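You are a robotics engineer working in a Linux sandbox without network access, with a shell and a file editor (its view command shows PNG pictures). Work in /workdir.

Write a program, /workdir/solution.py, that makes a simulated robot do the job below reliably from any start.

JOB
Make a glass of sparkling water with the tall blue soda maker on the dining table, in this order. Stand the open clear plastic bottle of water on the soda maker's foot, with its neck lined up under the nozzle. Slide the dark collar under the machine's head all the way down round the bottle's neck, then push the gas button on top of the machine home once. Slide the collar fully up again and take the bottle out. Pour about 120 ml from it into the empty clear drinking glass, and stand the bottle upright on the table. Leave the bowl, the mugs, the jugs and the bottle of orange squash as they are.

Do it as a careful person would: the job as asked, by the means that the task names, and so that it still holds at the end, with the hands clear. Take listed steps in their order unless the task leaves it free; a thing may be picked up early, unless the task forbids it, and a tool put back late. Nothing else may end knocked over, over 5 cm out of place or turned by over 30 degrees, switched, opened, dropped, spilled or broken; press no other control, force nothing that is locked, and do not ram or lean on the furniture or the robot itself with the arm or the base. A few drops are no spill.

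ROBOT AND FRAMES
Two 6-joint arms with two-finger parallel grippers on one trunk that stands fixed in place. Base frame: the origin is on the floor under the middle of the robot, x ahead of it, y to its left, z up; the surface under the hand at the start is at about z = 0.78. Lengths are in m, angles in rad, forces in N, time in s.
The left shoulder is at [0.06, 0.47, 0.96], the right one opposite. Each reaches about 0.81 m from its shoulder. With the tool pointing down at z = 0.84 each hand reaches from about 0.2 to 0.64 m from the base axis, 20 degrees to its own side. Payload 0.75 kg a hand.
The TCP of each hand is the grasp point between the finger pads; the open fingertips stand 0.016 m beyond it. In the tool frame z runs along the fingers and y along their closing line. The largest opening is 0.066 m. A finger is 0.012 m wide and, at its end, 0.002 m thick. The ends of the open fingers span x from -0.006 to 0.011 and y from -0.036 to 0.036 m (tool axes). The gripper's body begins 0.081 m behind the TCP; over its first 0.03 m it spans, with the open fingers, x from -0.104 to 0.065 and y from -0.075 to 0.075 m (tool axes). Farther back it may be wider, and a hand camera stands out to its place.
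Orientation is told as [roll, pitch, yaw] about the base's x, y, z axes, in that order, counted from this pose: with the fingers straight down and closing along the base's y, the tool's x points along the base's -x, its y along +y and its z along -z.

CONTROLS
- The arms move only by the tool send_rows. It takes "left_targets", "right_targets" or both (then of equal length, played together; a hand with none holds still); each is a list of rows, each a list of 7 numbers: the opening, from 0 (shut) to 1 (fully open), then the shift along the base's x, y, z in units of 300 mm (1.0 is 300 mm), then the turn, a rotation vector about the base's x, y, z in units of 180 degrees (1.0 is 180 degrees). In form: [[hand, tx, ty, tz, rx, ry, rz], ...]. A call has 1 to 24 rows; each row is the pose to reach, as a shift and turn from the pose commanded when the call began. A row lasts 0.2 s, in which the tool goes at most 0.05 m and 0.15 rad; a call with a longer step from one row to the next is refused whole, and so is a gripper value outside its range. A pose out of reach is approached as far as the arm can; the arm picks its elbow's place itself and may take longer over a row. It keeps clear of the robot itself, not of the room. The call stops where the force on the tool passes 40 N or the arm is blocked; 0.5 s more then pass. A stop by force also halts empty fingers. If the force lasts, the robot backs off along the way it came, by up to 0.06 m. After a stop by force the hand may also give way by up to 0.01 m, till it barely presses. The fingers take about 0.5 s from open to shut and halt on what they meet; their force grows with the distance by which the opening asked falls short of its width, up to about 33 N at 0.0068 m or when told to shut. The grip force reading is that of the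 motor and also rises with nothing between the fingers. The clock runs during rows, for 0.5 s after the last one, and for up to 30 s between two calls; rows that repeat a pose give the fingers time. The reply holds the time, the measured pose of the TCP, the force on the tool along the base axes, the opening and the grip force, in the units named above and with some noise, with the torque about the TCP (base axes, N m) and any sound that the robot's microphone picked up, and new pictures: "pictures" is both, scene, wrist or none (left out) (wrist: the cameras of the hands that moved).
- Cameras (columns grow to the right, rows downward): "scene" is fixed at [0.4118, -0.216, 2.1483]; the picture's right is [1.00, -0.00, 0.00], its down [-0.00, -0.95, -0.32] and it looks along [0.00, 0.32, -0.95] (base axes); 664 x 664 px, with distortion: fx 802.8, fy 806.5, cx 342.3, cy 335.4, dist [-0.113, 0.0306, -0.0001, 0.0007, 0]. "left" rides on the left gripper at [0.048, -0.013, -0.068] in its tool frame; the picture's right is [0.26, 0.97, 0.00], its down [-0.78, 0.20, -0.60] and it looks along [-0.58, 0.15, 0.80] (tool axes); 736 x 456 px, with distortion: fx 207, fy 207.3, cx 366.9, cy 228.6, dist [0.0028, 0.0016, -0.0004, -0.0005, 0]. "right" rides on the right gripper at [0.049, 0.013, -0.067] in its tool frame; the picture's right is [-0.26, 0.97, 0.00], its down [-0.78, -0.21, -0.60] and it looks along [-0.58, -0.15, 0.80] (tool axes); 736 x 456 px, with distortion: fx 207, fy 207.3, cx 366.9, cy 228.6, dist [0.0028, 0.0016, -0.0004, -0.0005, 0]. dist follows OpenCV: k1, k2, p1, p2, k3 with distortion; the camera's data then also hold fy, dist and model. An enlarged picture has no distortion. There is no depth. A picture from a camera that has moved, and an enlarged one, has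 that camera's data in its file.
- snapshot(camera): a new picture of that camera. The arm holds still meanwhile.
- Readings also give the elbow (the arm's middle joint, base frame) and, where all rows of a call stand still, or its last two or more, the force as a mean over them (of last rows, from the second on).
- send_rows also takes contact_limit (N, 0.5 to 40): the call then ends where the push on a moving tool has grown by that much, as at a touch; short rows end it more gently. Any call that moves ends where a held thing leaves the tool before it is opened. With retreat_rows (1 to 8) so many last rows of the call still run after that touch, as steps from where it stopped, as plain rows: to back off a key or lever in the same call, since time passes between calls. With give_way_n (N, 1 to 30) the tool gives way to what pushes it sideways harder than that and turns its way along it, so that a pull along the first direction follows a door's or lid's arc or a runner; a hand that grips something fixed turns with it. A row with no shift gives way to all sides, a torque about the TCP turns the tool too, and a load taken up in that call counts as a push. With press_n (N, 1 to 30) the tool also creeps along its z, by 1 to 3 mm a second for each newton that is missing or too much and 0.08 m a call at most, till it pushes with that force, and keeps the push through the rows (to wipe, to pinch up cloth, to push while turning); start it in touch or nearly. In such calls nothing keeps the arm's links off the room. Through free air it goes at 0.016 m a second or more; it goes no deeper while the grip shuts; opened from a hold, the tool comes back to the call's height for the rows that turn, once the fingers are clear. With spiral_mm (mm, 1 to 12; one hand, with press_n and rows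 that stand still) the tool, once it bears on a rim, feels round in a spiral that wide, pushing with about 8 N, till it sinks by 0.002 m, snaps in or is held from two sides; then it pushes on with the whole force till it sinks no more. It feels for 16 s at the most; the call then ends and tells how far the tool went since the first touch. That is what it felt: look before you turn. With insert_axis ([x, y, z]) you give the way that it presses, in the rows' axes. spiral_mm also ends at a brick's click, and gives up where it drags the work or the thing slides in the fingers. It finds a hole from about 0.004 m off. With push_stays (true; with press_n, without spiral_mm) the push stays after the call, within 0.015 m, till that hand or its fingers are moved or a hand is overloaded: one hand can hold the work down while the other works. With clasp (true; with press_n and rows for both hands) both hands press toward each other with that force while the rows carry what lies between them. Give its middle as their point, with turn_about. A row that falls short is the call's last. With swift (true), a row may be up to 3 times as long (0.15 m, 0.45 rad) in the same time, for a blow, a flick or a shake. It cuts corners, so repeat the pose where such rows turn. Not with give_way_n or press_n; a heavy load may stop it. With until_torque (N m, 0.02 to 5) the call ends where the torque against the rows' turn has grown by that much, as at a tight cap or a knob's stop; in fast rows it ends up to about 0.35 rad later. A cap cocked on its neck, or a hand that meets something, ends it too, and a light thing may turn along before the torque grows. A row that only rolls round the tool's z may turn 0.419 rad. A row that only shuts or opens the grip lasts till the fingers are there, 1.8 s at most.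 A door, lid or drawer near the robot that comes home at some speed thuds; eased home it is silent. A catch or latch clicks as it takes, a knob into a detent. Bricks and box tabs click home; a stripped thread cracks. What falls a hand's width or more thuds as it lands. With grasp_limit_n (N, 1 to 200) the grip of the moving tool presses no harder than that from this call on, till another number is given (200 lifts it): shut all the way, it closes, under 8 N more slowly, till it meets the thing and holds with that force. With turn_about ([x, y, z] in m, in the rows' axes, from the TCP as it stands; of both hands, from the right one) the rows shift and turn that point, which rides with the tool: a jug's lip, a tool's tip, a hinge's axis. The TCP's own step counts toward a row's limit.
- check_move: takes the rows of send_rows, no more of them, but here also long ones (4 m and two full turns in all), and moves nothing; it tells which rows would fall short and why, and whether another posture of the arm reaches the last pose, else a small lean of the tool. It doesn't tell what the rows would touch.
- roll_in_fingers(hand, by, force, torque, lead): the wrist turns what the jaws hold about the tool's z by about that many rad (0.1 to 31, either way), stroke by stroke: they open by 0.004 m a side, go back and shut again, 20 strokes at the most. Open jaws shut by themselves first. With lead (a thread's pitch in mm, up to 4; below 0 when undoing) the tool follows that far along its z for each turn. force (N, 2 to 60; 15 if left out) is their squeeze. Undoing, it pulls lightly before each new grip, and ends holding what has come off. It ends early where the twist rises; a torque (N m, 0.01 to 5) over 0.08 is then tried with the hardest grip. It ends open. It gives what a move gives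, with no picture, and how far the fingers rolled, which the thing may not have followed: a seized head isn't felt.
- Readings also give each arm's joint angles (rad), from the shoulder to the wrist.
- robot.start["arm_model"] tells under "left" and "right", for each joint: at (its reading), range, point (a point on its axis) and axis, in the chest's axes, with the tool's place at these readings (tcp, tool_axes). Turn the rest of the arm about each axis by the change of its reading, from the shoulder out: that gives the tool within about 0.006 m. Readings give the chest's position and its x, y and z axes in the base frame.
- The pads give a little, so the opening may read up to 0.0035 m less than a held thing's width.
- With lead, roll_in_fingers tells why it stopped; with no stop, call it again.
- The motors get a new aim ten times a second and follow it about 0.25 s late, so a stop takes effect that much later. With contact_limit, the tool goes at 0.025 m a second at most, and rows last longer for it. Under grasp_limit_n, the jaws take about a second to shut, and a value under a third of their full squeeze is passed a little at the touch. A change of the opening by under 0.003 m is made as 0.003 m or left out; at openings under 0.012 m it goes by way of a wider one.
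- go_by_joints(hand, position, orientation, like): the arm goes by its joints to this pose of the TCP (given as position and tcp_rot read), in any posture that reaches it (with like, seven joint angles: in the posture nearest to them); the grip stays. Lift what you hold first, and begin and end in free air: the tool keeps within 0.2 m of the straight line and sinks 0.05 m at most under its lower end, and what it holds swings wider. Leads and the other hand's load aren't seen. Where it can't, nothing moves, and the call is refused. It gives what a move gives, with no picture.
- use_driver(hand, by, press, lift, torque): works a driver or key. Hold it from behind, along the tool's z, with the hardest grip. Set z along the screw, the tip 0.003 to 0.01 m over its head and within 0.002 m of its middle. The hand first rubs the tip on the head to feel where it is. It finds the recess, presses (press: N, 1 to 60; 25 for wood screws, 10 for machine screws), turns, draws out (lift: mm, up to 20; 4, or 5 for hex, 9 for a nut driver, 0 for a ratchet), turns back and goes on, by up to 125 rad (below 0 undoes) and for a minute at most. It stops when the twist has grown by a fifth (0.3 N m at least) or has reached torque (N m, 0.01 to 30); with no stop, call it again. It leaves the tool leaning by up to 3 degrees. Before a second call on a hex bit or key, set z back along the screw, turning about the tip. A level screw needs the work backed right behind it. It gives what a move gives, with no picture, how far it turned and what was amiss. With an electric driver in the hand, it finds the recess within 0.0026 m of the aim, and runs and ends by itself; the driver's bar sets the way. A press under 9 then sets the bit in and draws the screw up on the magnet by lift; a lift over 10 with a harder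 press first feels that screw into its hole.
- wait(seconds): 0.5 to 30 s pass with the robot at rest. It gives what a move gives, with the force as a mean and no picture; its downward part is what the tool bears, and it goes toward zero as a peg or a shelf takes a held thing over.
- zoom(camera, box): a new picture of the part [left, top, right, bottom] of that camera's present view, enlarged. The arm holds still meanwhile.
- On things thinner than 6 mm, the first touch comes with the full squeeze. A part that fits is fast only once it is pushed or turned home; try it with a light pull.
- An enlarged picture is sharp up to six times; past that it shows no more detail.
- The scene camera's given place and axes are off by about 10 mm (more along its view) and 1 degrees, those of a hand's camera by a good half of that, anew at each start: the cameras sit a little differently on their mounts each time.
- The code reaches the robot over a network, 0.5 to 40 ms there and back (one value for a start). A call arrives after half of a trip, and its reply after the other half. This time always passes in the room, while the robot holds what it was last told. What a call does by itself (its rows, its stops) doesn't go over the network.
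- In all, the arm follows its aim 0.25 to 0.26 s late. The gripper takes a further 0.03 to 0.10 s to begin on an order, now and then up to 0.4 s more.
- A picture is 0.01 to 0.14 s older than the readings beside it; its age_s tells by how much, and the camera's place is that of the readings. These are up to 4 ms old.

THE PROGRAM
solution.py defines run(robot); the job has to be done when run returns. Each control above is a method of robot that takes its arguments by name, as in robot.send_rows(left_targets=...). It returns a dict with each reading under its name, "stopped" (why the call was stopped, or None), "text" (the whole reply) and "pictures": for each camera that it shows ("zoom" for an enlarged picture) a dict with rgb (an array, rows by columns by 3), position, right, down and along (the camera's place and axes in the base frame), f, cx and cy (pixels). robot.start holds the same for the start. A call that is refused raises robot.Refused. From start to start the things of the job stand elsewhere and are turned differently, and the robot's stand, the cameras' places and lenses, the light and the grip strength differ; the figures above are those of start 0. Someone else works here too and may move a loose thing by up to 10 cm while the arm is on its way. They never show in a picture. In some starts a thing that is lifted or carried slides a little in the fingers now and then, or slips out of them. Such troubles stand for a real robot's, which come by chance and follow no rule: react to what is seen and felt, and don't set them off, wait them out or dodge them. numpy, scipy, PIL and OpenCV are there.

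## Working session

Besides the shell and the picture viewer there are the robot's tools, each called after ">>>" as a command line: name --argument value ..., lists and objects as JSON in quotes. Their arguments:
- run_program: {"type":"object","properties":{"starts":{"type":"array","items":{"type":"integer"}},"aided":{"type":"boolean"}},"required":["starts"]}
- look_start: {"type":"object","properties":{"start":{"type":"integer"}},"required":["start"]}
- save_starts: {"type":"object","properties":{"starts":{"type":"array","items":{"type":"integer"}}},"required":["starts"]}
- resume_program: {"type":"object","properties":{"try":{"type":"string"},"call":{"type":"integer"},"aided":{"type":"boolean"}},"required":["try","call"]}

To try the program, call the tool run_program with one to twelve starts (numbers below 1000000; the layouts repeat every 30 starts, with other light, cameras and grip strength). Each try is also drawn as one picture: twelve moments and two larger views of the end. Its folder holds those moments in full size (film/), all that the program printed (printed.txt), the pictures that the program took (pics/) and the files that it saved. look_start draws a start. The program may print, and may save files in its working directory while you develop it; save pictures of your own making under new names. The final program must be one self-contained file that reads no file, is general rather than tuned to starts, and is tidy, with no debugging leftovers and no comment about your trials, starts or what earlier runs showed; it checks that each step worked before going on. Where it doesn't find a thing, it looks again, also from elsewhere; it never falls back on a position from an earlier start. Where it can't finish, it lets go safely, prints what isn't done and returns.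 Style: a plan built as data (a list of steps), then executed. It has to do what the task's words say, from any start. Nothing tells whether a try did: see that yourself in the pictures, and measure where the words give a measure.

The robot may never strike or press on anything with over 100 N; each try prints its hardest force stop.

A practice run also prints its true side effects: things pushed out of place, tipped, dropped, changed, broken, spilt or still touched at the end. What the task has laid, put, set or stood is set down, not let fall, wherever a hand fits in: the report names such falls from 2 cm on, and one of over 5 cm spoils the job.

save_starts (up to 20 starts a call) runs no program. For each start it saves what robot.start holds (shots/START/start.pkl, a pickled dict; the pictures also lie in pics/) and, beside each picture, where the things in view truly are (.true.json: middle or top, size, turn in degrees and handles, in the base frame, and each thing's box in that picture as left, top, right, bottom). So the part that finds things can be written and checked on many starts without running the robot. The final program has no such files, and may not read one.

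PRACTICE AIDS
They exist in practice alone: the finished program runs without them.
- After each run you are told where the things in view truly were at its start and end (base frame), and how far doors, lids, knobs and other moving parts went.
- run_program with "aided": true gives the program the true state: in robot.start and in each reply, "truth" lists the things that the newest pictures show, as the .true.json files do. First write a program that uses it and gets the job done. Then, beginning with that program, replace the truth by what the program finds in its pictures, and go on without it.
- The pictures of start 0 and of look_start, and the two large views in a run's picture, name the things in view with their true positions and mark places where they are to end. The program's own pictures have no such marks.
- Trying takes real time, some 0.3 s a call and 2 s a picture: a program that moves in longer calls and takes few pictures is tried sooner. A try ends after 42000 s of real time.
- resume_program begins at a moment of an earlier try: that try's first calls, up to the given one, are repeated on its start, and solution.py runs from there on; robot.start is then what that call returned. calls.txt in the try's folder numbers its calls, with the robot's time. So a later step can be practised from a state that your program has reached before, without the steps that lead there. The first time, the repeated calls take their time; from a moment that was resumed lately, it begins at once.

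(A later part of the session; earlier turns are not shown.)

```bash
cd /workdir; ls; wc -l parts/*; cat build.sh; cat parts/a_geom.py
```

```text
__pycache__
build.sh
lg.sh
parts
parts_017
pics
runs
shots
solution.py
start0
tools
view
  326 parts/a_geom.py
  260 parts/b_vision.py
  201 parts/c_arm.py
  100 parts/d_eyes.py
   91 parts/dev0.py
   12 parts/dev_after.py
   84 parts/dev_log.py
  322 parts/e_job.py
   94 parts/f_pour.py
  119 parts/test1.py
   39 parts/z_plan.py
 1648 total
#!/bin/sh
cd /workdir/parts
cat a_geom.py b_vision.py c_arm.py d_eyes.py e_job.py f_pour.py z_plan.py "$@" > ../solution.py
python3 -m py_compile ../solution.py
"""Makes a glass of sparkling water with the soda maker, using the left arm.

Models of the fingers, the soda maker, the bottle and the glass are fitted to
edges in the pictures. One Kalman filter holds their places together with the
errors of the cameras and of the arm's readings. PLAN, at the end, lists the
steps. Lengths are in m, angles in rad, volumes in ml.
"""
from collections import namedtuple

import cv2
import numpy as np
from scipy.spatial import ConvexHull
from scipy.spatial.transform import Rotation

UP = np.array([0.0, 0.0, 1.0])
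TABLE = 0.78
FINGERS_DOWN = np.diag([-1.0, 1.0, -1.0])
deg = np.radians

# The soda maker: origin on the table under the nozzle, x towards its back.
Box = namedtuple("Box", "low high round")
FOOT = Box((-0.08, -0.065, 0.0), (0.1504, 0.065, 0.015), 0.0072)
COLUMN = Box((0.0643, -0.0532, 0.01), (0.1463, 0.0532, 0.40), 0.0264)
HEAD = Box((-0.0402, -0.0502, 0.353), (0.1457, 0.0502, 0.452), 0.0177)
TAB = Box((-0.064, -0.0175, 0.339), (-0.027, 0.0175, 0.344), 0.002)
TAB_GRIP = np.array([-0.062, 0.0, 0.3415])
COLLAR_RADIUS, COLLAR_FOOT, COLLAR_TRAVEL = 0.0295, 0.328, 0.095
NOZZLE_RADIUS, NOZZLE_TIP = 0.003, 0.2565
BUTTON, BUTTON_RADIUS = np.array([0.02, 0.0, 0.459]), 0.0177
DISPLAY_HALF_WIDTH, DISPLAY_LOW, DISPLAY_HIGH = 0.0253, 0.3975, 0.414

# Turned shapes, as (radius, height) from the base up. The bottle's origin is
# the point in its neck that the fingers close on.
NECK = 0.218
BOTTLE = ((0.0383, -NECK), (0.0383, 0.150 - NECK), (0.0185, 0.204 - NECK), (0.0181, 0.228 - NECK))
BOTTLE_RING = (0.0384, 0.150 - NECK)
GLASS = ((0.0285, 0.0), (0.035, 0.095))
GLASS_INSIDE = ((0.0266, 0.004), (0.0328, 0.095))

# Edges of a finger in tool axes (y counted outwards from its pad), each with
# the side on which the air lies.
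FINGER_EDGES = (
    ((0.0001, -0.0002, 0.0157), (-0.0178, 0.0046, -0.035), (0, -1, 0)),
    ((0.0001, -0.0002, 0.0157), (0.0075, -0.0001, 0.0159), (0, -1, 0)),
    ((0.00996, 0.0022, 0.015), (0.01545, 0.0137, -0.012), (1, 0, 0)),
)
FINGER_HULL = ConvexHull([(-0.001, -0.001, 0.017), (0.009, -0.001, 0.017), (0.011, 0.003, 0.016),
                          (0.022, 0.034, -0.035), (-0.036, 0.005, -0.085), (-0.036, 0.045, -0.085),
                          (0.026, 0.005, -0.085), (0.027, 0.045, -0.085)]).equations
FINGERTIP = np.array([0.0075, 0.0, 0.016])  # the corner that pushes the button
RAIL = Box((-0.03, -0.1, -0.1), (0.0, 0.1, -0.052), 0.0)
WRIST = Box((-0.06, -0.055, -0.3), (0.075, 0.055, -0.052), 0.0)


class Failed(Exception):
    """A step could not be done."""


# ---------------------------------------------------------------- geometry

def turn(vector):
    return cv2.Rodrigues(np.asarray(vector, float))[0]


def turn_between(a, b):
    """Rotation vector, in base axes, that takes orientation a to b."""
    return Rotation.from_matrix(b @ a.T).as_rotvec()


def unit(v):
    return v / (np.linalg.norm(v, axis=-1, keepdims=True) + 1e-12)


def flat(v):
    """Length over the table."""
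    return np.hypot(v[..., 0], v[..., 1])


def gap_to(box, points):
    """Distance over the table from points to a box."""
    return flat(points - np.clip(points, box.low, box.high))


def squared_up(axes):
    u, _, vt = np.linalg.svd(np.array(axes, float).T)
    return u @ vt


def direction(heading):
    return np.array([np.cos(heading), np.sin(heading), 0.0])


def heading_of(v):
    return np.arctan2(v[1], v[0])


def attitude(heading, pitch=0.0, roll=0.0):
    """Tool axes for fingers along a heading, pitched down from level.

    With no roll the camera is underneath and the fingers close sideways.
    """
    return (turn(heading * UP) @ turn([0, pitch - np.pi / 2, 0])
            @ FINGERS_DOWN @ turn(roll * UP))


class Pose(namedtuple("Pose", "p R")):
    """A place and axes."""

    def __matmul__(self, other):
        return Pose(self.p + self.R @ other.p, self.R @ other.R)

    def inverse(self):
        return Pose(-self.R.T @ self.p, self.R.T)

    def place(self, points):
        return np.asarray(points) @ self.R.T + self.p

    def nudged(self, twist):
        return Pose(self.p + twist[:3], turn(twist[3:]) @ self.R)

    def shifted(self, shift):
        return Pose(self.p + shift, self.R)

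    def twist_to(self, other):
        return np.r_[other.p - self.p, turn_between(self.R, other.R)]


def standing(x, y, height=0.0):
    return Pose(np.array([x, y, TABLE + height]), np.eye(3))


def tool_reading(reply):
    axes = Rotation.from_euler("xyz", reply["left_tcp_rot"]).as_matrix()
    return Pose(np.array(reply["left_position"], float), axes @ FINGERS_DOWN)


# Ways to reach a pose: the joints that move, and the weight of each part of the miss.
Mode = namedtuple("Mode", "joints weights")
FREELY = Mode((1, 1, 1, 1, 1, 1), (1, 1, 1, 0.3, 0.3, 0.3))
IN_PLANE = Mode((1, 1, 1, 0, 1, 1), (1, 1, 1, 0.3, 0.3, 0))  # no forearm roll, any heading
BY_FOREARM = Mode((1, 0, 1, 0, 1, 0), (1, 1, 1, 0, 0, 0))    # the shoulder rests, any pitch


class Linkage:
    """Kinematics of the left arm, over its six moving joints."""

    def __init__(self, start):
        model = start["arm_model"]["left"]
        chest = Pose(np.array(start["chest position"]), squared_up(start["chest axes"]))
        self.moving = np.flatnonzero(np.ptp(model["range"], axis=1) > 0)
        self.rest = np.array(model["at"])[self.moving]
        self.limits = np.array(model["range"])[self.moving]
        self.points = chest.place(model["point"])[self.moving]
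        self.axes = unit(np.array(model["axis"])[self.moving]) @ chest.R.T
        self.tool = chest @ Pose(np.array(model["tcp"]), squared_up(model["tool_axes"]))
        self.shoulder = self.points[1]

    def joints(self, reply):
        return np.array(reply["left_joint angles"])[self.moving]

    def forward(self, q):
        """The tool's pose and its Jacobian."""
        link, points, axes = Pose(np.zeros(3), np.eye(3)), [], []
        for point, axis, angle in zip(self.points, self.axes, q - self.rest):
            points.append(link.place(point))
            axes.append(link.R @ axis)
            swing = turn(axis * angle)
            link = link @ Pose(point - swing @ point, swing)
        tool = link @ self.tool
        return tool, np.vstack([np.cross(axes, tool.p - points).T, np.transpose(axes)])

    def solve(self, goal, q, mode=FREELY):
        """Joint angles near q for a pose, and how far they miss it."""
        weights = np.array(mode.weights)
        for _ in range(80):
            tool, jacobian = self.forward(q)
            if mode is IN_PLANE:
                veer = heading_of(tool.R[:, 2]) - heading_of(goal.R[:, 2])
                goal = Pose(goal.p, turn(veer * UP) @ goal.R)
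            miss, jacobian = tool.twist_to(goal) * weights, jacobian * np.outer(weights, mode.joints)
            if np.linalg.norm(miss) < 1e-4:
                break
            step = jacobian.T @ np.linalg.solve(jacobian @ jacobian.T + 2e-4 * np.eye(6), miss)
            q = np.clip(q + step / max(1.0, np.abs(step).max() / 0.3), *self.limits.T)
        return q, np.linalg.norm(miss)

    def heading_to(self, point):
        return heading_of(point - self.shoulder)


# ---------------------------------------------------------------- outlines

class Outline(namedtuple("Outline", "points along outward kind")):
    """Points on the edges that a thing shows, and what kind of edge each is."""

    def only(self, keep):
        return Outline(*(part[keep] for part in self))


def joined(outlines):
    return Outline(*map(np.concatenate, zip(*outlines)))


def line(a, b, outward, kind, spacing):
    a, b = np.asarray(a, float), np.asarray(b, float)
    n = max(2, int(np.linalg.norm(b - a) / spacing))
    points = a + np.outer((np.arange(n) + 0.5) / n, b - a)
    return Outline(points, np.tile(unit(b - a), (n, 1)),
                   np.tile(np.asarray(outward, float), (n, 1)), np.full(n, kind))


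def circle(radius, height, kind, lean=0.0, count=48):
    angles = np.arange(count) * 2 * np.pi / count
    radial = np.c_[np.cos(angles), np.sin(angles), np.zeros(count)]
    return Outline(radius * radial + height * UP, np.cross(UP, radial),
                   radial + lean * UP, np.full(count, kind))


def box_outline(box, eye, kind, spacing):
    low, high = np.add(box.low, box.round), np.subtract(box.high, box.round)
    edges = []
    for a, b, c in ((0, 1, 2), (1, 2, 0), (2, 0, 1)):
        for side_b, side_c in ((-1, -1), (-1, 1), (1, -1), (1, 1)):
            start = low.copy()
            start[b], start[c] = (high if side_b > 0 else low)[b], (high if side_c > 0 else low)[c]
            end = start.copy()
            end[a] = high[a]
            sight = (eye - start)[[b, c]]
            spread = np.arccos(min(1.0, box.round / np.linalg.norm(sight)))
            for angle in heading_of(sight) + spread * np.array([-1, 1]):
                normal = np.zeros(3)
                normal[b], normal[c] = np.cos(angle), np.sin(angle)
                if normal[b] * side_b >= 0 and normal[c] * side_c >= 0:
                    bulge = box.round * normal
                    edges.append(line(start + bulge, end + bulge, normal, kind, spacing))
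    return joined(edges)


def flank_outline(profile, eye, kind, spacing):
    """The straight side edges of a turned shape."""
    edges = [circle(0, 0, kind).only(slice(0))]
    for (r0, z0), (r1, z1) in zip(profile, profile[1:]):
        reach = (r0 + (r1 - r0) / (z1 - z0) * (eye[2] - z0)) / np.hypot(eye[0], eye[1])
        if abs(reach) < 1:
            for side in (-1, 1):
                radial = direction(heading_of(eye) + side * np.arccos(reach))
                edges.append(line(r0 * radial + z0 * UP, r1 * radial + z1 * UP, radial, kind, spacing))
    return joined(edges)


def turned_outline(profile, eye, kind, spacing):
    """Side edges, and the arcs where a face seen meets a face turned away."""
    edges = [flank_outline(profile, eye, kind, spacing)]
    corners = np.array([(0, profile[0][1]), *profile, (0, profile[-1][1])])
    runs = unit(np.diff(corners, axis=0))
    for (radius, height), below, above in zip(profile, runs, runs[1:]):
        if below[0] * above[1] - below[1] * above[0] > 0:
            lean = -(below[0] + above[0]) / (below[1] + above[1])
            arc = circle(radius, height, kind, lean, int(2 * np.pi * radius / spacing))
            sight = eye - arc.points
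            out, up = (sight[:, :2] * arc.outward[:, :2]).sum(1), sight[:, 2]
            edges.append(arc.only((out * below[1] - up * below[0]) * (out * above[1] - up * above[0]) < 0))
    return joined(edges)


def crosses(planes, points, eye, reach=1.0):
    """Whether the sight lines meet a convex body, up to reach times the points' distance."""
    start, rate = planes[:, :3] @ eye + planes[:, 3], (points - eye) @ planes[:, :3].T + 1e-12
    enter = np.where(rate < 0, -start / rate, 0).max(1)
    leave = np.where(rate > 0, -start / rate, reach).min(1)
    return np.maximum(enter, 0) < np.minimum(leave, reach)


def box_planes(box):
    margin = 0.25 * box.round
    return np.r_[np.c_[-np.eye(3), np.add(box.low, margin)], np.c_[np.eye(3), np.subtract(margin, box.high)]]


def behind_fingers(points, eye, opening):
    """Whether the gripper hides these points; all is given in tool axes."""
    pad = np.array([0, opening / 2, 0])
    hidden = [crosses(FINGER_HULL, points * mirror - pad, eye * mirror - pad) for mirror in ((1, 1, 1), (1, -1, 1))]
    return np.any(hidden, axis=0) | crosses(box_planes(RAIL), points, eye)


def machine_outline(eye):
    body, edges = (FOOT, COLUMN, HEAD), []
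    for box in body:
        edge = box_outline(box, eye, "blue", 0.006)
        covered = [crosses(box_planes(other), edge.points, eye, 9.0) for other in body if other is not box]
        edges.append(edge.only(~np.any(covered, axis=0)))
    if eye[2] > BUTTON[2] + 0.05:
        rim = circle(BUTTON_RADIUS, 0.0, "pale", count=24)
        rim = rim._replace(points=rim.points + BUTTON)
        edges.append(rim.only(rim.outward @ (eye - BUTTON) < 0))
    if (HEAD.low[0] - eye[0]) > 0.3 * np.linalg.norm(eye - (HEAD.low[0], 0, DISPLAY_LOW)):
        x, y = HEAD.low[0], DISPLAY_HALF_WIDTH
        for side, z in ((-1, DISPLAY_LOW), (1, DISPLAY_HIGH)):
            edges.append(line((x, -y, z), (x, y, z), side * UP, "pale", 0.005))
            edges.append(line((x, side * y, DISPLAY_LOW), (x, side * y, DISPLAY_HIGH), (0, side, 0), "pale", 0.005))
    return joined(edges)


def collar_outline(eye):
    nozzle = ((NOZZLE_RADIUS, NOZZLE_TIP), (NOZZLE_RADIUS, COLLAR_FOOT - 0.02))
    tab = box_outline(TAB, eye, "dark", 0.002)
    return joined([tab.only(tab.points[:, 0] < -COLLAR_RADIUS - 0.003),
                   flank_outline(nozzle, eye, "any", 0.005)])


def bottle_outline(eye):
    return joined([turned_outline(BOTTLE, eye, "clear", 0.004), circle(*BOTTLE_RING, "ring")])


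def glass_outline(eye):
    rim = circle(GLASS[-1][0] - 0.001, GLASS[-1][1], "rim")
    return joined([turned_outline(GLASS, eye, "faint", 0.004), rim.only(rim.outward @ eye > 0)])


def fingers_outline(opening):
    edges = []
    for side in (-1, 1):
        mirror, pad = np.array([1, side, 1]), np.array([0, side * opening / 2, 0])
        edges += [line(mirror * a + pad, mirror * b + pad, mirror * air, "dark", 0.002)
                  for a, b, air in FINGER_EDGES]
    return joined(edges)
```

```bash
cd /workdir; cat parts/b_vision.py
```

```text
OUTLINES = {"machine": machine_outline, "collar": collar_outline,
            "bottle": bottle_outline, "glass": glass_outline}


# ---------------------------------------------------------------- pictures

def blueness(rgb):
    return np.clip((rgb[..., 2] - rgb[..., 0]) / (rgb[..., 2] + rgb[..., 0] + 20), -0.1, 0.2)


def edge_strength(kind, inner, middle, outer):
    """How much three colours across a place look like an edge; 1 is plain."""
    if kind in ("blue", "pale", "any"):
        contrast = np.linalg.norm(inner - outer, axis=-1) / 25
        bluer = (blueness(inner) - blueness(outer)) / 0.05
        return contrast * np.clip({"blue": bluer, "pale": -bluer, "any": 1}[kind], -1, 1)
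    if kind == "dark":
        inner, outer = inner.mean(-1), outer.mean(-1)
        return (outer - inner) / 25 * np.clip((170 - inner) / 30, 0, 1) * np.clip((outer - 30) / 30, 0, 1)
    if kind in ("ring", "rim"):
        inner, outer = middle, np.minimum(inner, outer)
    darker = 2 * (outer - inner) / (outer + inner + 30)
    return darker[..., 0] / {"clear": 0.10, "faint": 0.04, "ring": 0.12, "rim": 0.04}[kind]


class View:
    """A picture from the hand's camera or the scene camera, with the arm's readings."""

    def __init__(self, picture, reading, on_hand):
        self.picture, self.reading, self.on_hand = picture, reading, on_hand
        self.told = Pose(np.array(picture["position"], float),
                         squared_up([picture["right"], picture["down"], picture["along"]]))
        self.rgb = np.asarray(picture["rgb"], np.float32)
        self.size = np.array(self.rgb.shape[1::-1])
        self.blurred = {}

    def project(self, seen):
        """Pixels of points that are given in the camera's axes."""
        pic = self.picture
        depth = np.maximum(seen[..., 2], 1e-3)
        x, y = seen[..., 0] / depth, seen[..., 1] / depth
        if "dist" in pic:
            k1, k2, p1, p2, k3 = pic["dist"]
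            r2 = np.minimum(x * x + y * y, 1.5 * ((self.size / 2 / pic["f"]) ** 2).sum())
            bulge = 1 + r2 * (k1 + r2 * (k2 + r2 * k3))
            x, y = (x * bulge + 2 * p1 * x * y + p2 * (r2 + 2 * x * x),
                    y * bulge + 2 * p2 * x * y + p1 * (r2 + 2 * y * y))
        return np.stack([pic["cx"] + pic["f"] * x, pic["cy"] + pic.get("fy", pic["f"]) * y], -1)

    def shows(self, pixels):
        return np.all((pixels > 2) & (pixels < self.size - 3), axis=-1)

    def colours(self, pixels, blur=0.6):
        if blur not in self.blurred:
            self.blurred[blur] = cv2.GaussianBlur(self.rgb, (0, 0), blur)
        grid = np.clip(pixels, -9, 9999).astype(np.float32)
        return cv2.remap(self.blurred[blur], grid, None, cv2.INTER_LINEAR, borderMode=cv2.BORDER_REPLICATE)

    def lay(self, outline, relative):
        """The part of an outline in view, its pixels, outward normals and line widths."""
        seen = relative.place(outline.points)
        keep = (seen[:, 2] > 0.015) & self.shows(self.project(seen))
        keep &= (outline.kind != "ring") | (seen[:, 2] < 0.0015 * self.picture["f"])
        outline, seen = outline.only(keep), seen[keep]
        pixels = self.project(seen)
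        run = self.project(seen + 1e-4 * outline.along @ relative.R.T) - pixels
        away = self.project(seen + 1e-4 * outline.outward @ relative.R.T) - pixels
        normals = unit(run[:, ::-1] * (1, -1))
        normals *= np.where((normals * away).sum(1) < 0, -1, 1)[:, None]
        thin = np.isin(outline.kind, ("ring", "rim"))
        reach = np.where(thin, 1.5 + 0.001 * self.picture["f"] / seen[:, 2], 1.0)
        return outline, pixels, normals, reach

    def strengths(self, kinds, pixels, normals, reach, blur=0.6):
        """Edge strengths for each outline point (rows) at its trial pixels (columns)."""
        tap = (normals * np.maximum(reach, 1.5 * blur)[:, None])[:, None]
        found = np.zeros(pixels.shape[:2])
        for kind in np.unique(kinds):
            rows = kinds == kind
            found[rows] = edge_strength(kind, *(self.colours(pixels[rows] + side * tap[rows], blur)
                                                for side in (-1, 0, 1)))
        return found * self.shows(pixels)

    def support(self, kinds, pixels, normals, reach, blur):
        """How well an outline is borne out at each trial place. Glass makes no strong edges."""
        found = self.strengths(kinds, pixels, normals, reach, blur)
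        opaque = np.isin(kinds, ("faint", "rim"))[:, None] & (np.abs(found) > 7)
        return np.where(opaque, -0.5, np.clip(found, -0.5, 1)).mean(0)

    def nearest_edges(self, kinds, pixels, normals, reach, window):
        """Distance of each point's edge along its normal, and its strength."""
        steps = np.arange(-window - 0.5, window + 0.6, 0.5)
        found = self.strengths(kinds, pixels[:, None] + normals[:, None] * steps[:, None], normals, reach)
        before, peak, after = found[:, :-2], found[:, 1:-1], found[:, 2:]
        steps = steps[1:-1]
        merit = np.clip(peak, 0, 1.5) * ((peak >= before) & (peak > after))
        best = np.arange(len(found)), (merit * np.exp(-0.7 * (steps / window) ** 2)).argmax(1)
        bend = np.minimum(before[best] - 2 * peak[best] + after[best], -1e-6)
        offset = steps[best[1]] + np.clip(0.25 * (before[best] - after[best]) / bend, -0.25, 0.25)
        return offset, np.minimum(merit[best], 1)


Reading = namedtuple("Reading", "tool joints rest opening")


# ---------------------------------------------------------------- the filter

class Belief:
    """Where everything is, as six corrections to each of a few frames."""

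    FRAMES = ("scene", "mount", "joints", "machine", "collar", "bottle", "glass")

    def __init__(self, links):
        self.links = links
        self.slot = {name: np.arange(6) + 6 * i for i, name in enumerate(self.FRAMES)}
        self.x = np.zeros(6 * len(self.FRAMES))
        self.P = np.eye(len(self.x))
        self.home, self.parent = {}, {}
        origin = Pose(np.zeros(3), np.eye(3))
        self.put("scene", origin, [0.012] * 3 + [0.015] * 3)
        self.put("mount", origin, [0.005] * 3 + [0.006] * 3)
        self.put("joints", origin, [0.03] * 6)
        self.put("collar", origin, [1e-4] * 6, "machine")

    def put(self, name, pose, doubt, parent=None):
        """Starts a frame afresh; its parent is the room, the hand or the machine."""
        slot = self.slot[name]
        self.home[name], self.parent[name] = pose, parent
        self.x[slot] = self.P[slot] = self.P[:, slot] = 0
        self.P[slot, slot] = np.square(doubt)

    def stand(self, name, pose, doubt):
        self.put(name, pose, [doubt, doubt, 3e-4, 1e-3, 1e-3, 0.1 if name == "machine" else 1e-3])

    def loosen(self, name, doubt):
        self.P[self.slot[name], self.slot[name]] += np.square(doubt)

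    def saved(self):
        return self.x.copy(), self.P.copy(), dict(self.home), dict(self.parent)

    def restore(self, saved):
        self.x, self.P, self.home, self.parent = (part.copy() for part in saved)

    def local(self, name, x=None):
        return self.home[name].nudged((self.x if x is None else x)[self.slot[name]])

    def pose(self, name, reading=None, x=None):
        x = self.x if x is None else x
        if name in ("hand", "fingers"):
            return self.links.forward(reading.joints + x[self.slot["joints"]])[0] @ reading.rest
        local = self.local(name, x)
        return self.pose(self.parent[name], reading, x) @ local if self.parent[name] else local

    def camera(self, view, x=None):
        x = self.x if x is None else x
        if not view.on_hand:
            return view.told.nudged(x[self.slot["scene"]])
        mount = (view.reading.tool.inverse() @ view.told).nudged(x[self.slot["mount"]])
        return self.pose("hand", view.reading, x) @ mount

    def relative(self, view, name, x=None):
        return self.camera(view, x).inverse() @ self.pose(name, view.reading, x)

    def lay(self, view, name, x=None):
        relative = self.relative(view, name, x)
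        if name == "fingers":
            return view.lay(fingers_outline(view.reading.opening), relative)
        return view.lay(self.unhidden(view, OUTLINES[name](relative.inverse().p), relative), relative)

    def unhidden(self, view, outline, relative):
        """The part of an outline that neither the hand nor the machine's head covers."""
        seen, camera = relative.place(outline.points), self.camera(view)
        lens = self.pose("hand", view.reading).inverse() @ camera
        hidden = behind_fingers(lens.place(seen), lens.p, view.reading.opening)
        if not view.on_hand:
            hidden |= crosses(box_planes(WRIST), lens.place(seen), lens.p)
            if "machine" in self.home:
                lens = self.pose("machine").inverse() @ camera
                hidden |= crosses(box_planes(HEAD), lens.place(seen), lens.p) & (outline.kind != "blue") & (outline.kind != "pale")
        return outline.only(~hidden)

    def slopes(self, view, name, points, x):
        """How the pixels of a thing's points move with each state."""
        frames = {"joints", "mount" if view.on_hand else "scene", name, self.parent.get(name)}
        pixels = view.project(self.relative(view, name, x).place(points))
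        slopes = np.zeros((len(points), 2, len(x)))
        for i in np.concatenate([self.slot[frame] for frame in frames & set(self.FRAMES)]):
            moved = x.copy()
            moved[i] += 1e-6
            slopes[..., i] = (view.project(self.relative(view, name, moved).place(points)) - pixels) / 1e-6
        return slopes

    def snap(self, view, name, x):
        """Tries the likeliest ways in which a thing may be off in the picture."""
        outline, pixels, normals, reach = self.lay(view, name, x)
        if len(pixels) < 12:
            return x
        root = np.linalg.cholesky(self.P)
        slopes = self.slopes(view, name, outline.points, x) @ root
        _, sizes, modes = np.linalg.svd(slopes.reshape(-1, len(x)), full_matrices=False)
        sizes, modes, step = sizes[:4] / np.sqrt(len(pixels)), modes[:4], 1.5
        while np.prod(2 * (3 * sizes / step).astype(int) + 1) > 15000:
            step *= 1.1
        counts = (3 * sizes / step).astype(int)
        trials = np.stack(np.meshgrid(*(np.arange(-n, n + 1) * step / size
                                        for n, size in zip(counts, sizes))), -1).reshape(-1, 4)
        few = slice(None, None, 1 + len(pixels) // 120)
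        moved = pixels[few, None] + np.swapaxes(slopes[few] @ modes.T @ trials.T, 1, 2)
        support = view.support(outline.kind[few], moved, normals[few], reach[few], round(0.6 * step))
        return x + root @ modes.T @ trials[(support - 0.004 * (trials ** 2).sum(1)).argmax()]

    def fit(self, view, names, x=None, windows=(7, 5, 3, 2, 2)):
        """Fits outlines to edges: the new states, their covariance, the share of each that fits."""
        x = self.x if x is None else x
        prior, shares = np.linalg.inv(self.P), {}
        for window in windows:
            rows, offsets, trust = [], [], []
            for name in names:
                outline, pixels, normals, reach = self.lay(view, name, x)
                offset, strength = view.nearest_edges(outline.kind, pixels, normals, reach, window)
                shares[name] = ((strength > 0.4) & (np.abs(offset) < 1.3)).sum() / max(len(pixels), 20)
                rows.append(np.einsum("nij,ni->nj", self.slopes(view, name, outline.points, x), normals))
                offsets.append(offset)
                trust.append(strength * (strength > 0.25))
            rows, offsets, trust = map(np.concatenate, (rows, offsets, trust))
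            step = np.zeros(len(x))
            for scale in window * np.array([1.0, 0.5, 0.3, 0.3]):
                weights = trust / (1 + ((offsets - rows @ step) / scale) ** 2) / 1.5 ** 2
                information = prior + rows.T @ (rows * weights[:, None])
                step = np.linalg.solve(information, rows.T @ (weights * offsets) + prior @ (self.x - x))
            x = x + step
        covariance = np.linalg.inv(information)
        return x, (covariance + covariance.T) / 2, shares

    def observe(self, view, name, needed):
        """Takes in what a picture tells of a thing, if enough of its outline is there."""
        fits = [self.fit(view, [name], x) for x in (self.x, self.snap(view, name, self.x))]
        x, covariance, shares = max(fits, key=lambda fit: fit[2][name])
        if shares[name] >= needed:
            self.x, self.P = x, covariance
        return shares[name]

    def sweep(self, view, name, low, high, height=0.0, step=0.002, blur=0.6):
        """Tries a thing all over a part of the table: (support, pose), best first."""
        camera, found = self.camera(view).inverse(), []
        tiles = np.ceil(np.subtract(high, low) / 0.06).astype(int)
        size = np.subtract(high, low) / tiles
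        shifts = np.stack(np.meshgrid(*(np.arange(-s / 2, s / 2, step) for s in size), [0.0]), -1).reshape(-1, 3)
        for tile in np.ndindex(*tiles):
            pose = standing(*(low + (np.array(tile) + 0.5) * size), height)
            relative = camera @ pose
            whole = OUTLINES[name](relative.inverse().p).only(slice(None, None, 2))
            outline, _, normals, reach = view.lay(self.unhidden(view, whole, relative), relative)
            if len(reach) >= 0.3 * len(whole.kind):
                pixels = view.project(relative.place(outline.points)[:, None] + shifts @ camera.R.T)
                support = view.support(outline.kind, pixels, normals, reach, blur)
                found.append((support.max(), pose.shifted(shifts[support.argmax()])))
        return sorted(found, key=lambda entry: -entry[0])
```

```bash
cd /workdir; cat parts/c_arm.py parts/d_eyes.py
```

```text
# ---------------------------------------------------------------- the arm

class Arm:
    """Moves the left hand to true poses, allowing for sag, friction and the readings' errors.

    A joint trails its aim by one lag when it turns down and by another when it
    turns up. Both follow from its lever on the hand; the rest is learnt on the way.
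    """

    BIAS = np.array([0, 0.0265, 0, 0, 0, 0])
    SAG = np.array([0, 0.0745, 0.010, 0.038, 0.038, 0])         # per m of lever
    BOTTLE_SAG = np.array([0, 0.022, 0.013, 0.012, 0.012, 0])   # per m of lever
    FRICTION = np.array([0.003, 0.001, 0.0075, 0.003, 0.0045, 0.003])
    DRAG = np.array([0, 0.035, 0, 0, 0, 0])                     # friction per m of lever

    def __init__(self, robot, links, belief):
        self.robot, self.links, self.belief = robot, links, belief
        self.grip, self.clicks, self.strained, self.reading = 1.0, 0, False, None
        self.note(robot.start)
        self.aim, self.trim = self.reading.joints, np.zeros((2, 6))

    def note(self, reply):
        tool, joints = tool_reading(reply), self.links.joints(reply)
        if self.reading is not None:
            moved = np.abs(joints - self.reading.joints).max()
            self.belief.loosen("joints", min(0.001 + 0.03 * moved, 0.015))
            self.clicks += "click" in reply["text"]
        rest = self.links.forward(joints)[0].inverse() @ tool
        self.reply, self.reading = reply, Reading(tool, joints, rest, reply["left_opening"])

    @property
    def pose(self):
        return self.belief.pose("hand", self.reading)

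    @property
    def joints(self):
        return self.reading.joints + self.belief.x[self.belief.slot["joints"]]

    @property
    def holding(self):
        return self.belief.parent.get("bottle") == "hand"

    @property
    def force(self):
        """The size of the upright force on the hand."""
        return abs(self.reply["left_ft_force"][2])

    def solve(self, goal, q, mode=IN_PLANE):
        q, miss = self.links.solve(goal @ self.reading.rest.inverse(), q, mode)
        if miss > 0.003:
            raise Failed("a place is out of reach")
        return q

    # ---- lags

    def lags(self, q):
        """How far the aim leads each joint as it turns down, and as it turns up."""
        lever = self.links.forward(q)[1][2]
        middle = self.BIAS + (self.SAG + self.holding * self.BOTTLE_SAG) * lever
        return middle + np.outer((-1, 1), self.FRICTION + self.DRAG * np.abs(lever)) + self.trim

    def learn(self, fell=False, rose=False):
        """A joint that has just turned shows one of its lags; any other stands between the two."""
        low, high = self.lags(self.reading.joints)
        lag = self.aim - self.reading.joints
        fell, rose = fell | (lag < low), rose | (lag > high)
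        self.trim = self.trim + [fell * (lag - low), rose * (lag - high)]
        widened = self.trim[1] - self.trim[0]
        excess = widened - np.clip(widened, -self.FRICTION - 0.005 * (self.DRAG > 0), 0.008)
        self.trim = self.trim + [excess * rose, -excess * ~rose]

    # ---- commands

    def send(self, aim, reply):
        self.note(reply)
        self.aim = aim
        if reply["stopped"] or "out of reach" in reply["text"]:
            self.aim, self.trim = self.reading.joints, np.zeros((2, 6))
            raise Failed(reply["stopped"] or "a place is out of reach")

    def play(self, aims):
        """Sends one row for each set of joint angles."""
        for first in range(0, len(aims), 20):
            batch, origin = aims[first:first + 20], self.links.forward(self.aim)[0]
            twists = [origin.twist_to(self.links.forward(q)[0]) for q in batch]
            rows = [[self.grip, *map(float, np.r_[t[:3] / 0.3, t[3:] / np.pi])] for t in twists]
            self.send(batch[-1], self.robot.send_rows(left_targets=rows))

    def paced(self, path, pace):
        """Points along a path, up to pace apart, easing in and out."""
        poses = [self.links.forward(q)[0] for q in path]
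        twists = np.array([a.twist_to(b) for a, b in zip(poses, poses[1:])])
        cost = np.maximum(np.linalg.norm(twists[:, :3], axis=1), np.linalg.norm(twists[:, 3:], axis=1) / 3.3)
        cost = np.r_[0, np.cumsum(cost + 1e-9)]
        steps = np.arange(int(cost[-1] / pace) + 2)
        speeds = np.minimum(1, 0.5 * (1 + np.minimum(steps, steps[::-1])))
        marks = np.cumsum(speeds) / speeds.sum() * cost[-1]
        return np.column_stack([np.interp(marks, cost, joint) for joint in np.transpose(path)])

    def travel(self, path, pace, free=True):
        """Follows a path of true joint angles; a joint's slack is taken up before it turns."""
        before = self.reading.joints
        path = np.array(path) + (before - self.joints)
        low, high = self.lags(before)
        slack, aims = (self.aim - before - low) / (high - low), [self.aim]
        slack, self.strained = np.clip(slack, *((0.3, 0.7) if self.strained else (0, 1))), False
        for here, there in zip(path, path[1:]):
            slack = np.where(there - here > 0.0007, np.maximum(slack, 0.92), slack)
            slack = np.where(there - here < -0.0007, np.minimum(slack, 0.08), slack)
            aims += [q + (self.lags(q) * [1 - slack, slack]).sum(0) for q in (here, there)]
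        self.play(self.paced(aims, pace))
        if free:
            moved, last = self.reading.joints - before, path[-1] - path[-2]
            self.learn((moved < -0.004) & (last < 0), (moved > 0.004) & (last > 0))

    def swing(self, q):
        """Takes the empty hand to a posture, joint by joint."""
        aim = q + self.lags(q).mean(0) - self.trim.mean(0) + self.reading.joints - self.joints
        goal, like = self.links.forward(aim)[0] @ self.reading.rest, np.zeros(7)
        like[self.links.moving] = aim
        angles = Rotation.from_matrix(goal.R @ FINGERS_DOWN).as_euler("xyz")
        self.send(aim, self.robot.go_by_joints(hand="left", position=goal.p.tolist(),
                                               orientation=angles.tolist(), like=like.tolist()))
        self.trim, self.strained = np.zeros((2, 6)), False
        self.learn()

    def move(self, goal, pace=0.025, mode=IN_PLANE, free=True):
        """Goes straight to a pose."""
        start, path = self.pose, [self.joints]
        twist = start.twist_to(goal)
        count = 1 + int(max(np.linalg.norm(twist[:3]) / 0.02, np.linalg.norm(twist[3:]) / 0.08))
        for part in np.arange(1, count + 1) / count:
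            path.append(self.solve(start.nudged(part * twist), path[-1], mode))
        self.travel(path, pace, free)

    def settle(self, goal, within=0.001, tries=5):
        """Takes out what sag and friction leave of the way to a pose."""
        for _ in range(tries):
            miss = self.pose.twist_to(self.links.forward(self.solve(goal, self.joints))[0] @ self.reading.rest)
            if np.linalg.norm(miss[:3]) < within and np.linalg.norm(miss[3:]) < 8 * within:
                break
            self.move(goal, 0.015)

    def glide(self, goal, stride=0.025):
        """Goes straight to a pose in short strides, each of which corrects the last."""
        start = self.pose
        twist = start.twist_to(goal)
        count = 1 + int(np.linalg.norm(twist[:3]) / stride)
        for part in np.arange(1, count + 1) / count:
            self.move(start.nudged(part * twist), 0.015)

    def nudge(self, twist, pace, mode):
        """Moves the aim on from where it is, wherever the hand may have got to."""
        goal = self.links.forward(self.aim)[0].nudged(twist)
        self.play(self.paced([self.aim, self.links.solve(goal, self.aim, mode)[0]], pace))

    def push(self, shift, mode=IN_PLANE):
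        """Presses on by a shift; tells whether the hand followed."""
        if not self.strained:
            self.move(self.pose.shifted(0.002 * unit(shift)), 0.01, free=False)
        before, self.strained = self.pose.p, True
        self.nudge(np.r_[shift, 0, 0, 0], 0.006, mode)
        return (self.pose.p - before) @ shift > 0.3 * shift @ shift

    def set_grip(self, grip):
        """Stops pressing, if the arm does, and then moves the fingers."""
        if self.strained:
            self.travel([self.joints] * 2, 0.015, free=False)
        if grip != self.grip:
            self.grip = grip
            self.play([self.aim] * 4)

    def wait(self, seconds):
        self.note(self.robot.wait(seconds=seconds))

    # ---- poses

    def level(self, point, pitch=0.0, roll=0.0):
        """The hand at a point, with the fingers pointing away from the shoulder."""
        return Pose(np.array(point, float), attitude(self.links.heading_to(point), pitch, roll))

    def short_of(self, pose, distance):
        """A pose drawn back towards the shoulder, as far as the arm can fold."""
        room = flat(pose.p - self.links.shoulder) - 0.31
        return pose.shifted(-np.clip(room, 0, distance) * direction(heading_of(pose.R[:, 2])))

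    def rise(self, heading=None, pitch=deg(4)):
        """Folds the arm, with the hand above the bottle and clear of the soda maker."""
        heading = self.links.heading_to(self.pose.p) if heading is None else heading
        point = self.links.shoulder + 0.34 * direction(heading) + (0.16 + 0.05 * pitch) * UP
        self.swing(self.solve(self.level(point, pitch), np.array([-heading, -0.3, 2.5, 0, pitch - 0.7, 0])))

    def go(self, goal):
        """Takes the empty hand to a pose; where it has to swing or tip, it rises first."""
        heading = self.links.heading_to(goal.p)
        if abs(heading - self.links.heading_to(self.pose.p)) > deg(10) or self.pose.R[2, 2] < -0.3:
            self.rise()
            self.rise(heading)
        self.move(goal)


# ---------------------------------------------------------------- looking

class Eyes:
    """Finds things from above, and refines their places with the hand's camera."""

    # The share of an outline that proves a find, by camera.
    NEEDED = {"scene": {"bottle": 0.48, "glass": 0.68}, "left": {"bottle": 0.6, "glass": 0.68}}
    LOOKOUTS = deg([-50, 10, -25])

    def __init__(self, robot, arm, belief):
        self.robot, self.arm, self.belief = robot, arm, belief
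        self.latest = {camera: View(robot.start["pictures"][camera], arm.reading, camera == "left")
                       for camera in ("scene", "left")}

    def view(self, camera):
        picture = self.robot.snapshot(camera=camera)["pictures"][camera]
        self.latest[camera] = View(picture, self.arm.reading, camera == "left")
        return self.latest[camera]

    def close_up(self, camera, point, width=0.38):
        """An enlarged picture round a point. The camera has not moved since its last picture."""
        whole = self.latest[camera]
        seen = self.belief.camera(whole).inverse().place(point)
        half = min(whole.picture["f"] * width / 2 / max(seen[2], 0.1), whole.size.min() / 2)
        centre = np.clip(whole.project(seen), half, whole.size - half)
        box = np.r_[centre - half, centre + half].round().astype(int).tolist()
        return View(self.robot.zoom(camera=camera, box=box)["pictures"]["zoom"], self.arm.reading, whole.on_hand)

    def look(self, *names):
        """Refines the soda maker and these things from the hand; tells whether the last one is there."""
        view = self.view("left")
        return [self.belief.observe(view, name, 0.33) for name in ("machine", *names)][-1] >= 0.33

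    def confirm(self, name):
        if not self.look(*{name} - {"machine"}):
            raise Failed(f"the {name} is not where it was seen")

    def resting(self, name, point):
        """The pose of the bottle or glass if it stands at a point, on the table or on the foot."""
        on_foot = gap_to(FOOT, self.belief.pose("machine").inverse().place(point)) == 0
        return standing(*point[:2], on_foot * FOOT.high[2] + (name == "bottle") * NECK)

    def vacant(self, name, point):
        """Whether the bottle or glass can stand at a point: within reach, and with nothing else there."""
        belief, other = self.belief, "glass" if name == "bottle" else "bottle"
        return (flat(point - self.arm.links.shoulder) < 0.76
                and gap_to(COLUMN, belief.pose("machine").inverse().place(point)) > 0.03
                and (other not in belief.home or flat(belief.pose(other, self.arm.reading).p - point) > 0.06))

    def locate(self, name, near=None, camera="scene"):
        """Searches a hand's breadth round a point, or round where the thing was last seen."""
        belief = self.belief
        near = self.resting(name, belief.pose(name).p if near is None else near).p
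        view = self.close_up(camera, np.r_[near[:2], (TABLE + near[2]) / 2])
        found = belief.sweep(view, name, near[:2] - 0.115, near[:2] + 0.115, near[2] - TABLE, 0.0015, 1.5)
        best = before = belief.saved()
        most = self.NEEDED[camera][name]
        for pose in [pose for _, pose in found if self.vacant(name, pose.p)][:3]:
            belief.restore(before)
            belief.stand(name, self.resting(name, pose.p), 0.003)
            share = belief.observe(view, name, most)
            if share >= most:
                best, most = belief.saved(), share
        belief.restore(best)
        return best is not before

    def views(self):
        """Pictures to search in: as things stand, then with the empty hand at other places."""
        yield "scene", self.view("scene")
        for heading in [] if self.arm.holding else self.LOOKOUTS:
            self.arm.rise()
            self.arm.rise(heading, deg(70))
            yield "scene", self.view("scene")
            yield "left", self.view("left")

    def find_machine(self):
        for camera, view in self.views():
            for _, pose in self.belief.sweep(view, "machine", (0.42, -0.3), (0.8, 0.6), 0.0, 0.01, 3)[:2]:
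                before = self.belief.saved()
                self.belief.stand("machine", pose, 0.03)
                if self.belief.observe(view, "machine", 0.5) >= 0.5:
                    self.belief.loosen("machine", [0.005, 0.005, 0, 0, 0, 0.02])
                    return
                self.belief.restore(before)
        raise Failed("the soda maker is not to be seen")

    def find(self, name):
        """Searches round where the thing was last seen, then all the table in front of the soda maker's back."""
        if name in self.belief.home and self.locate(name):
            return
        x, y, _ = self.belief.pose("machine").p
        for camera, view in self.views():
            if view.on_hand:
                self.belief.observe(view, "machine", 0.4)
            found = self.belief.sweep(view, name, (0.28, y - 0.5), (x + 0.06, y + 0.4), (name == "bottle") * NECK)
            if any(self.locate(name, pose.p, camera) for _, pose in found[:3]):
                return
        raise Failed(f"the {name} is not to be seen")
```

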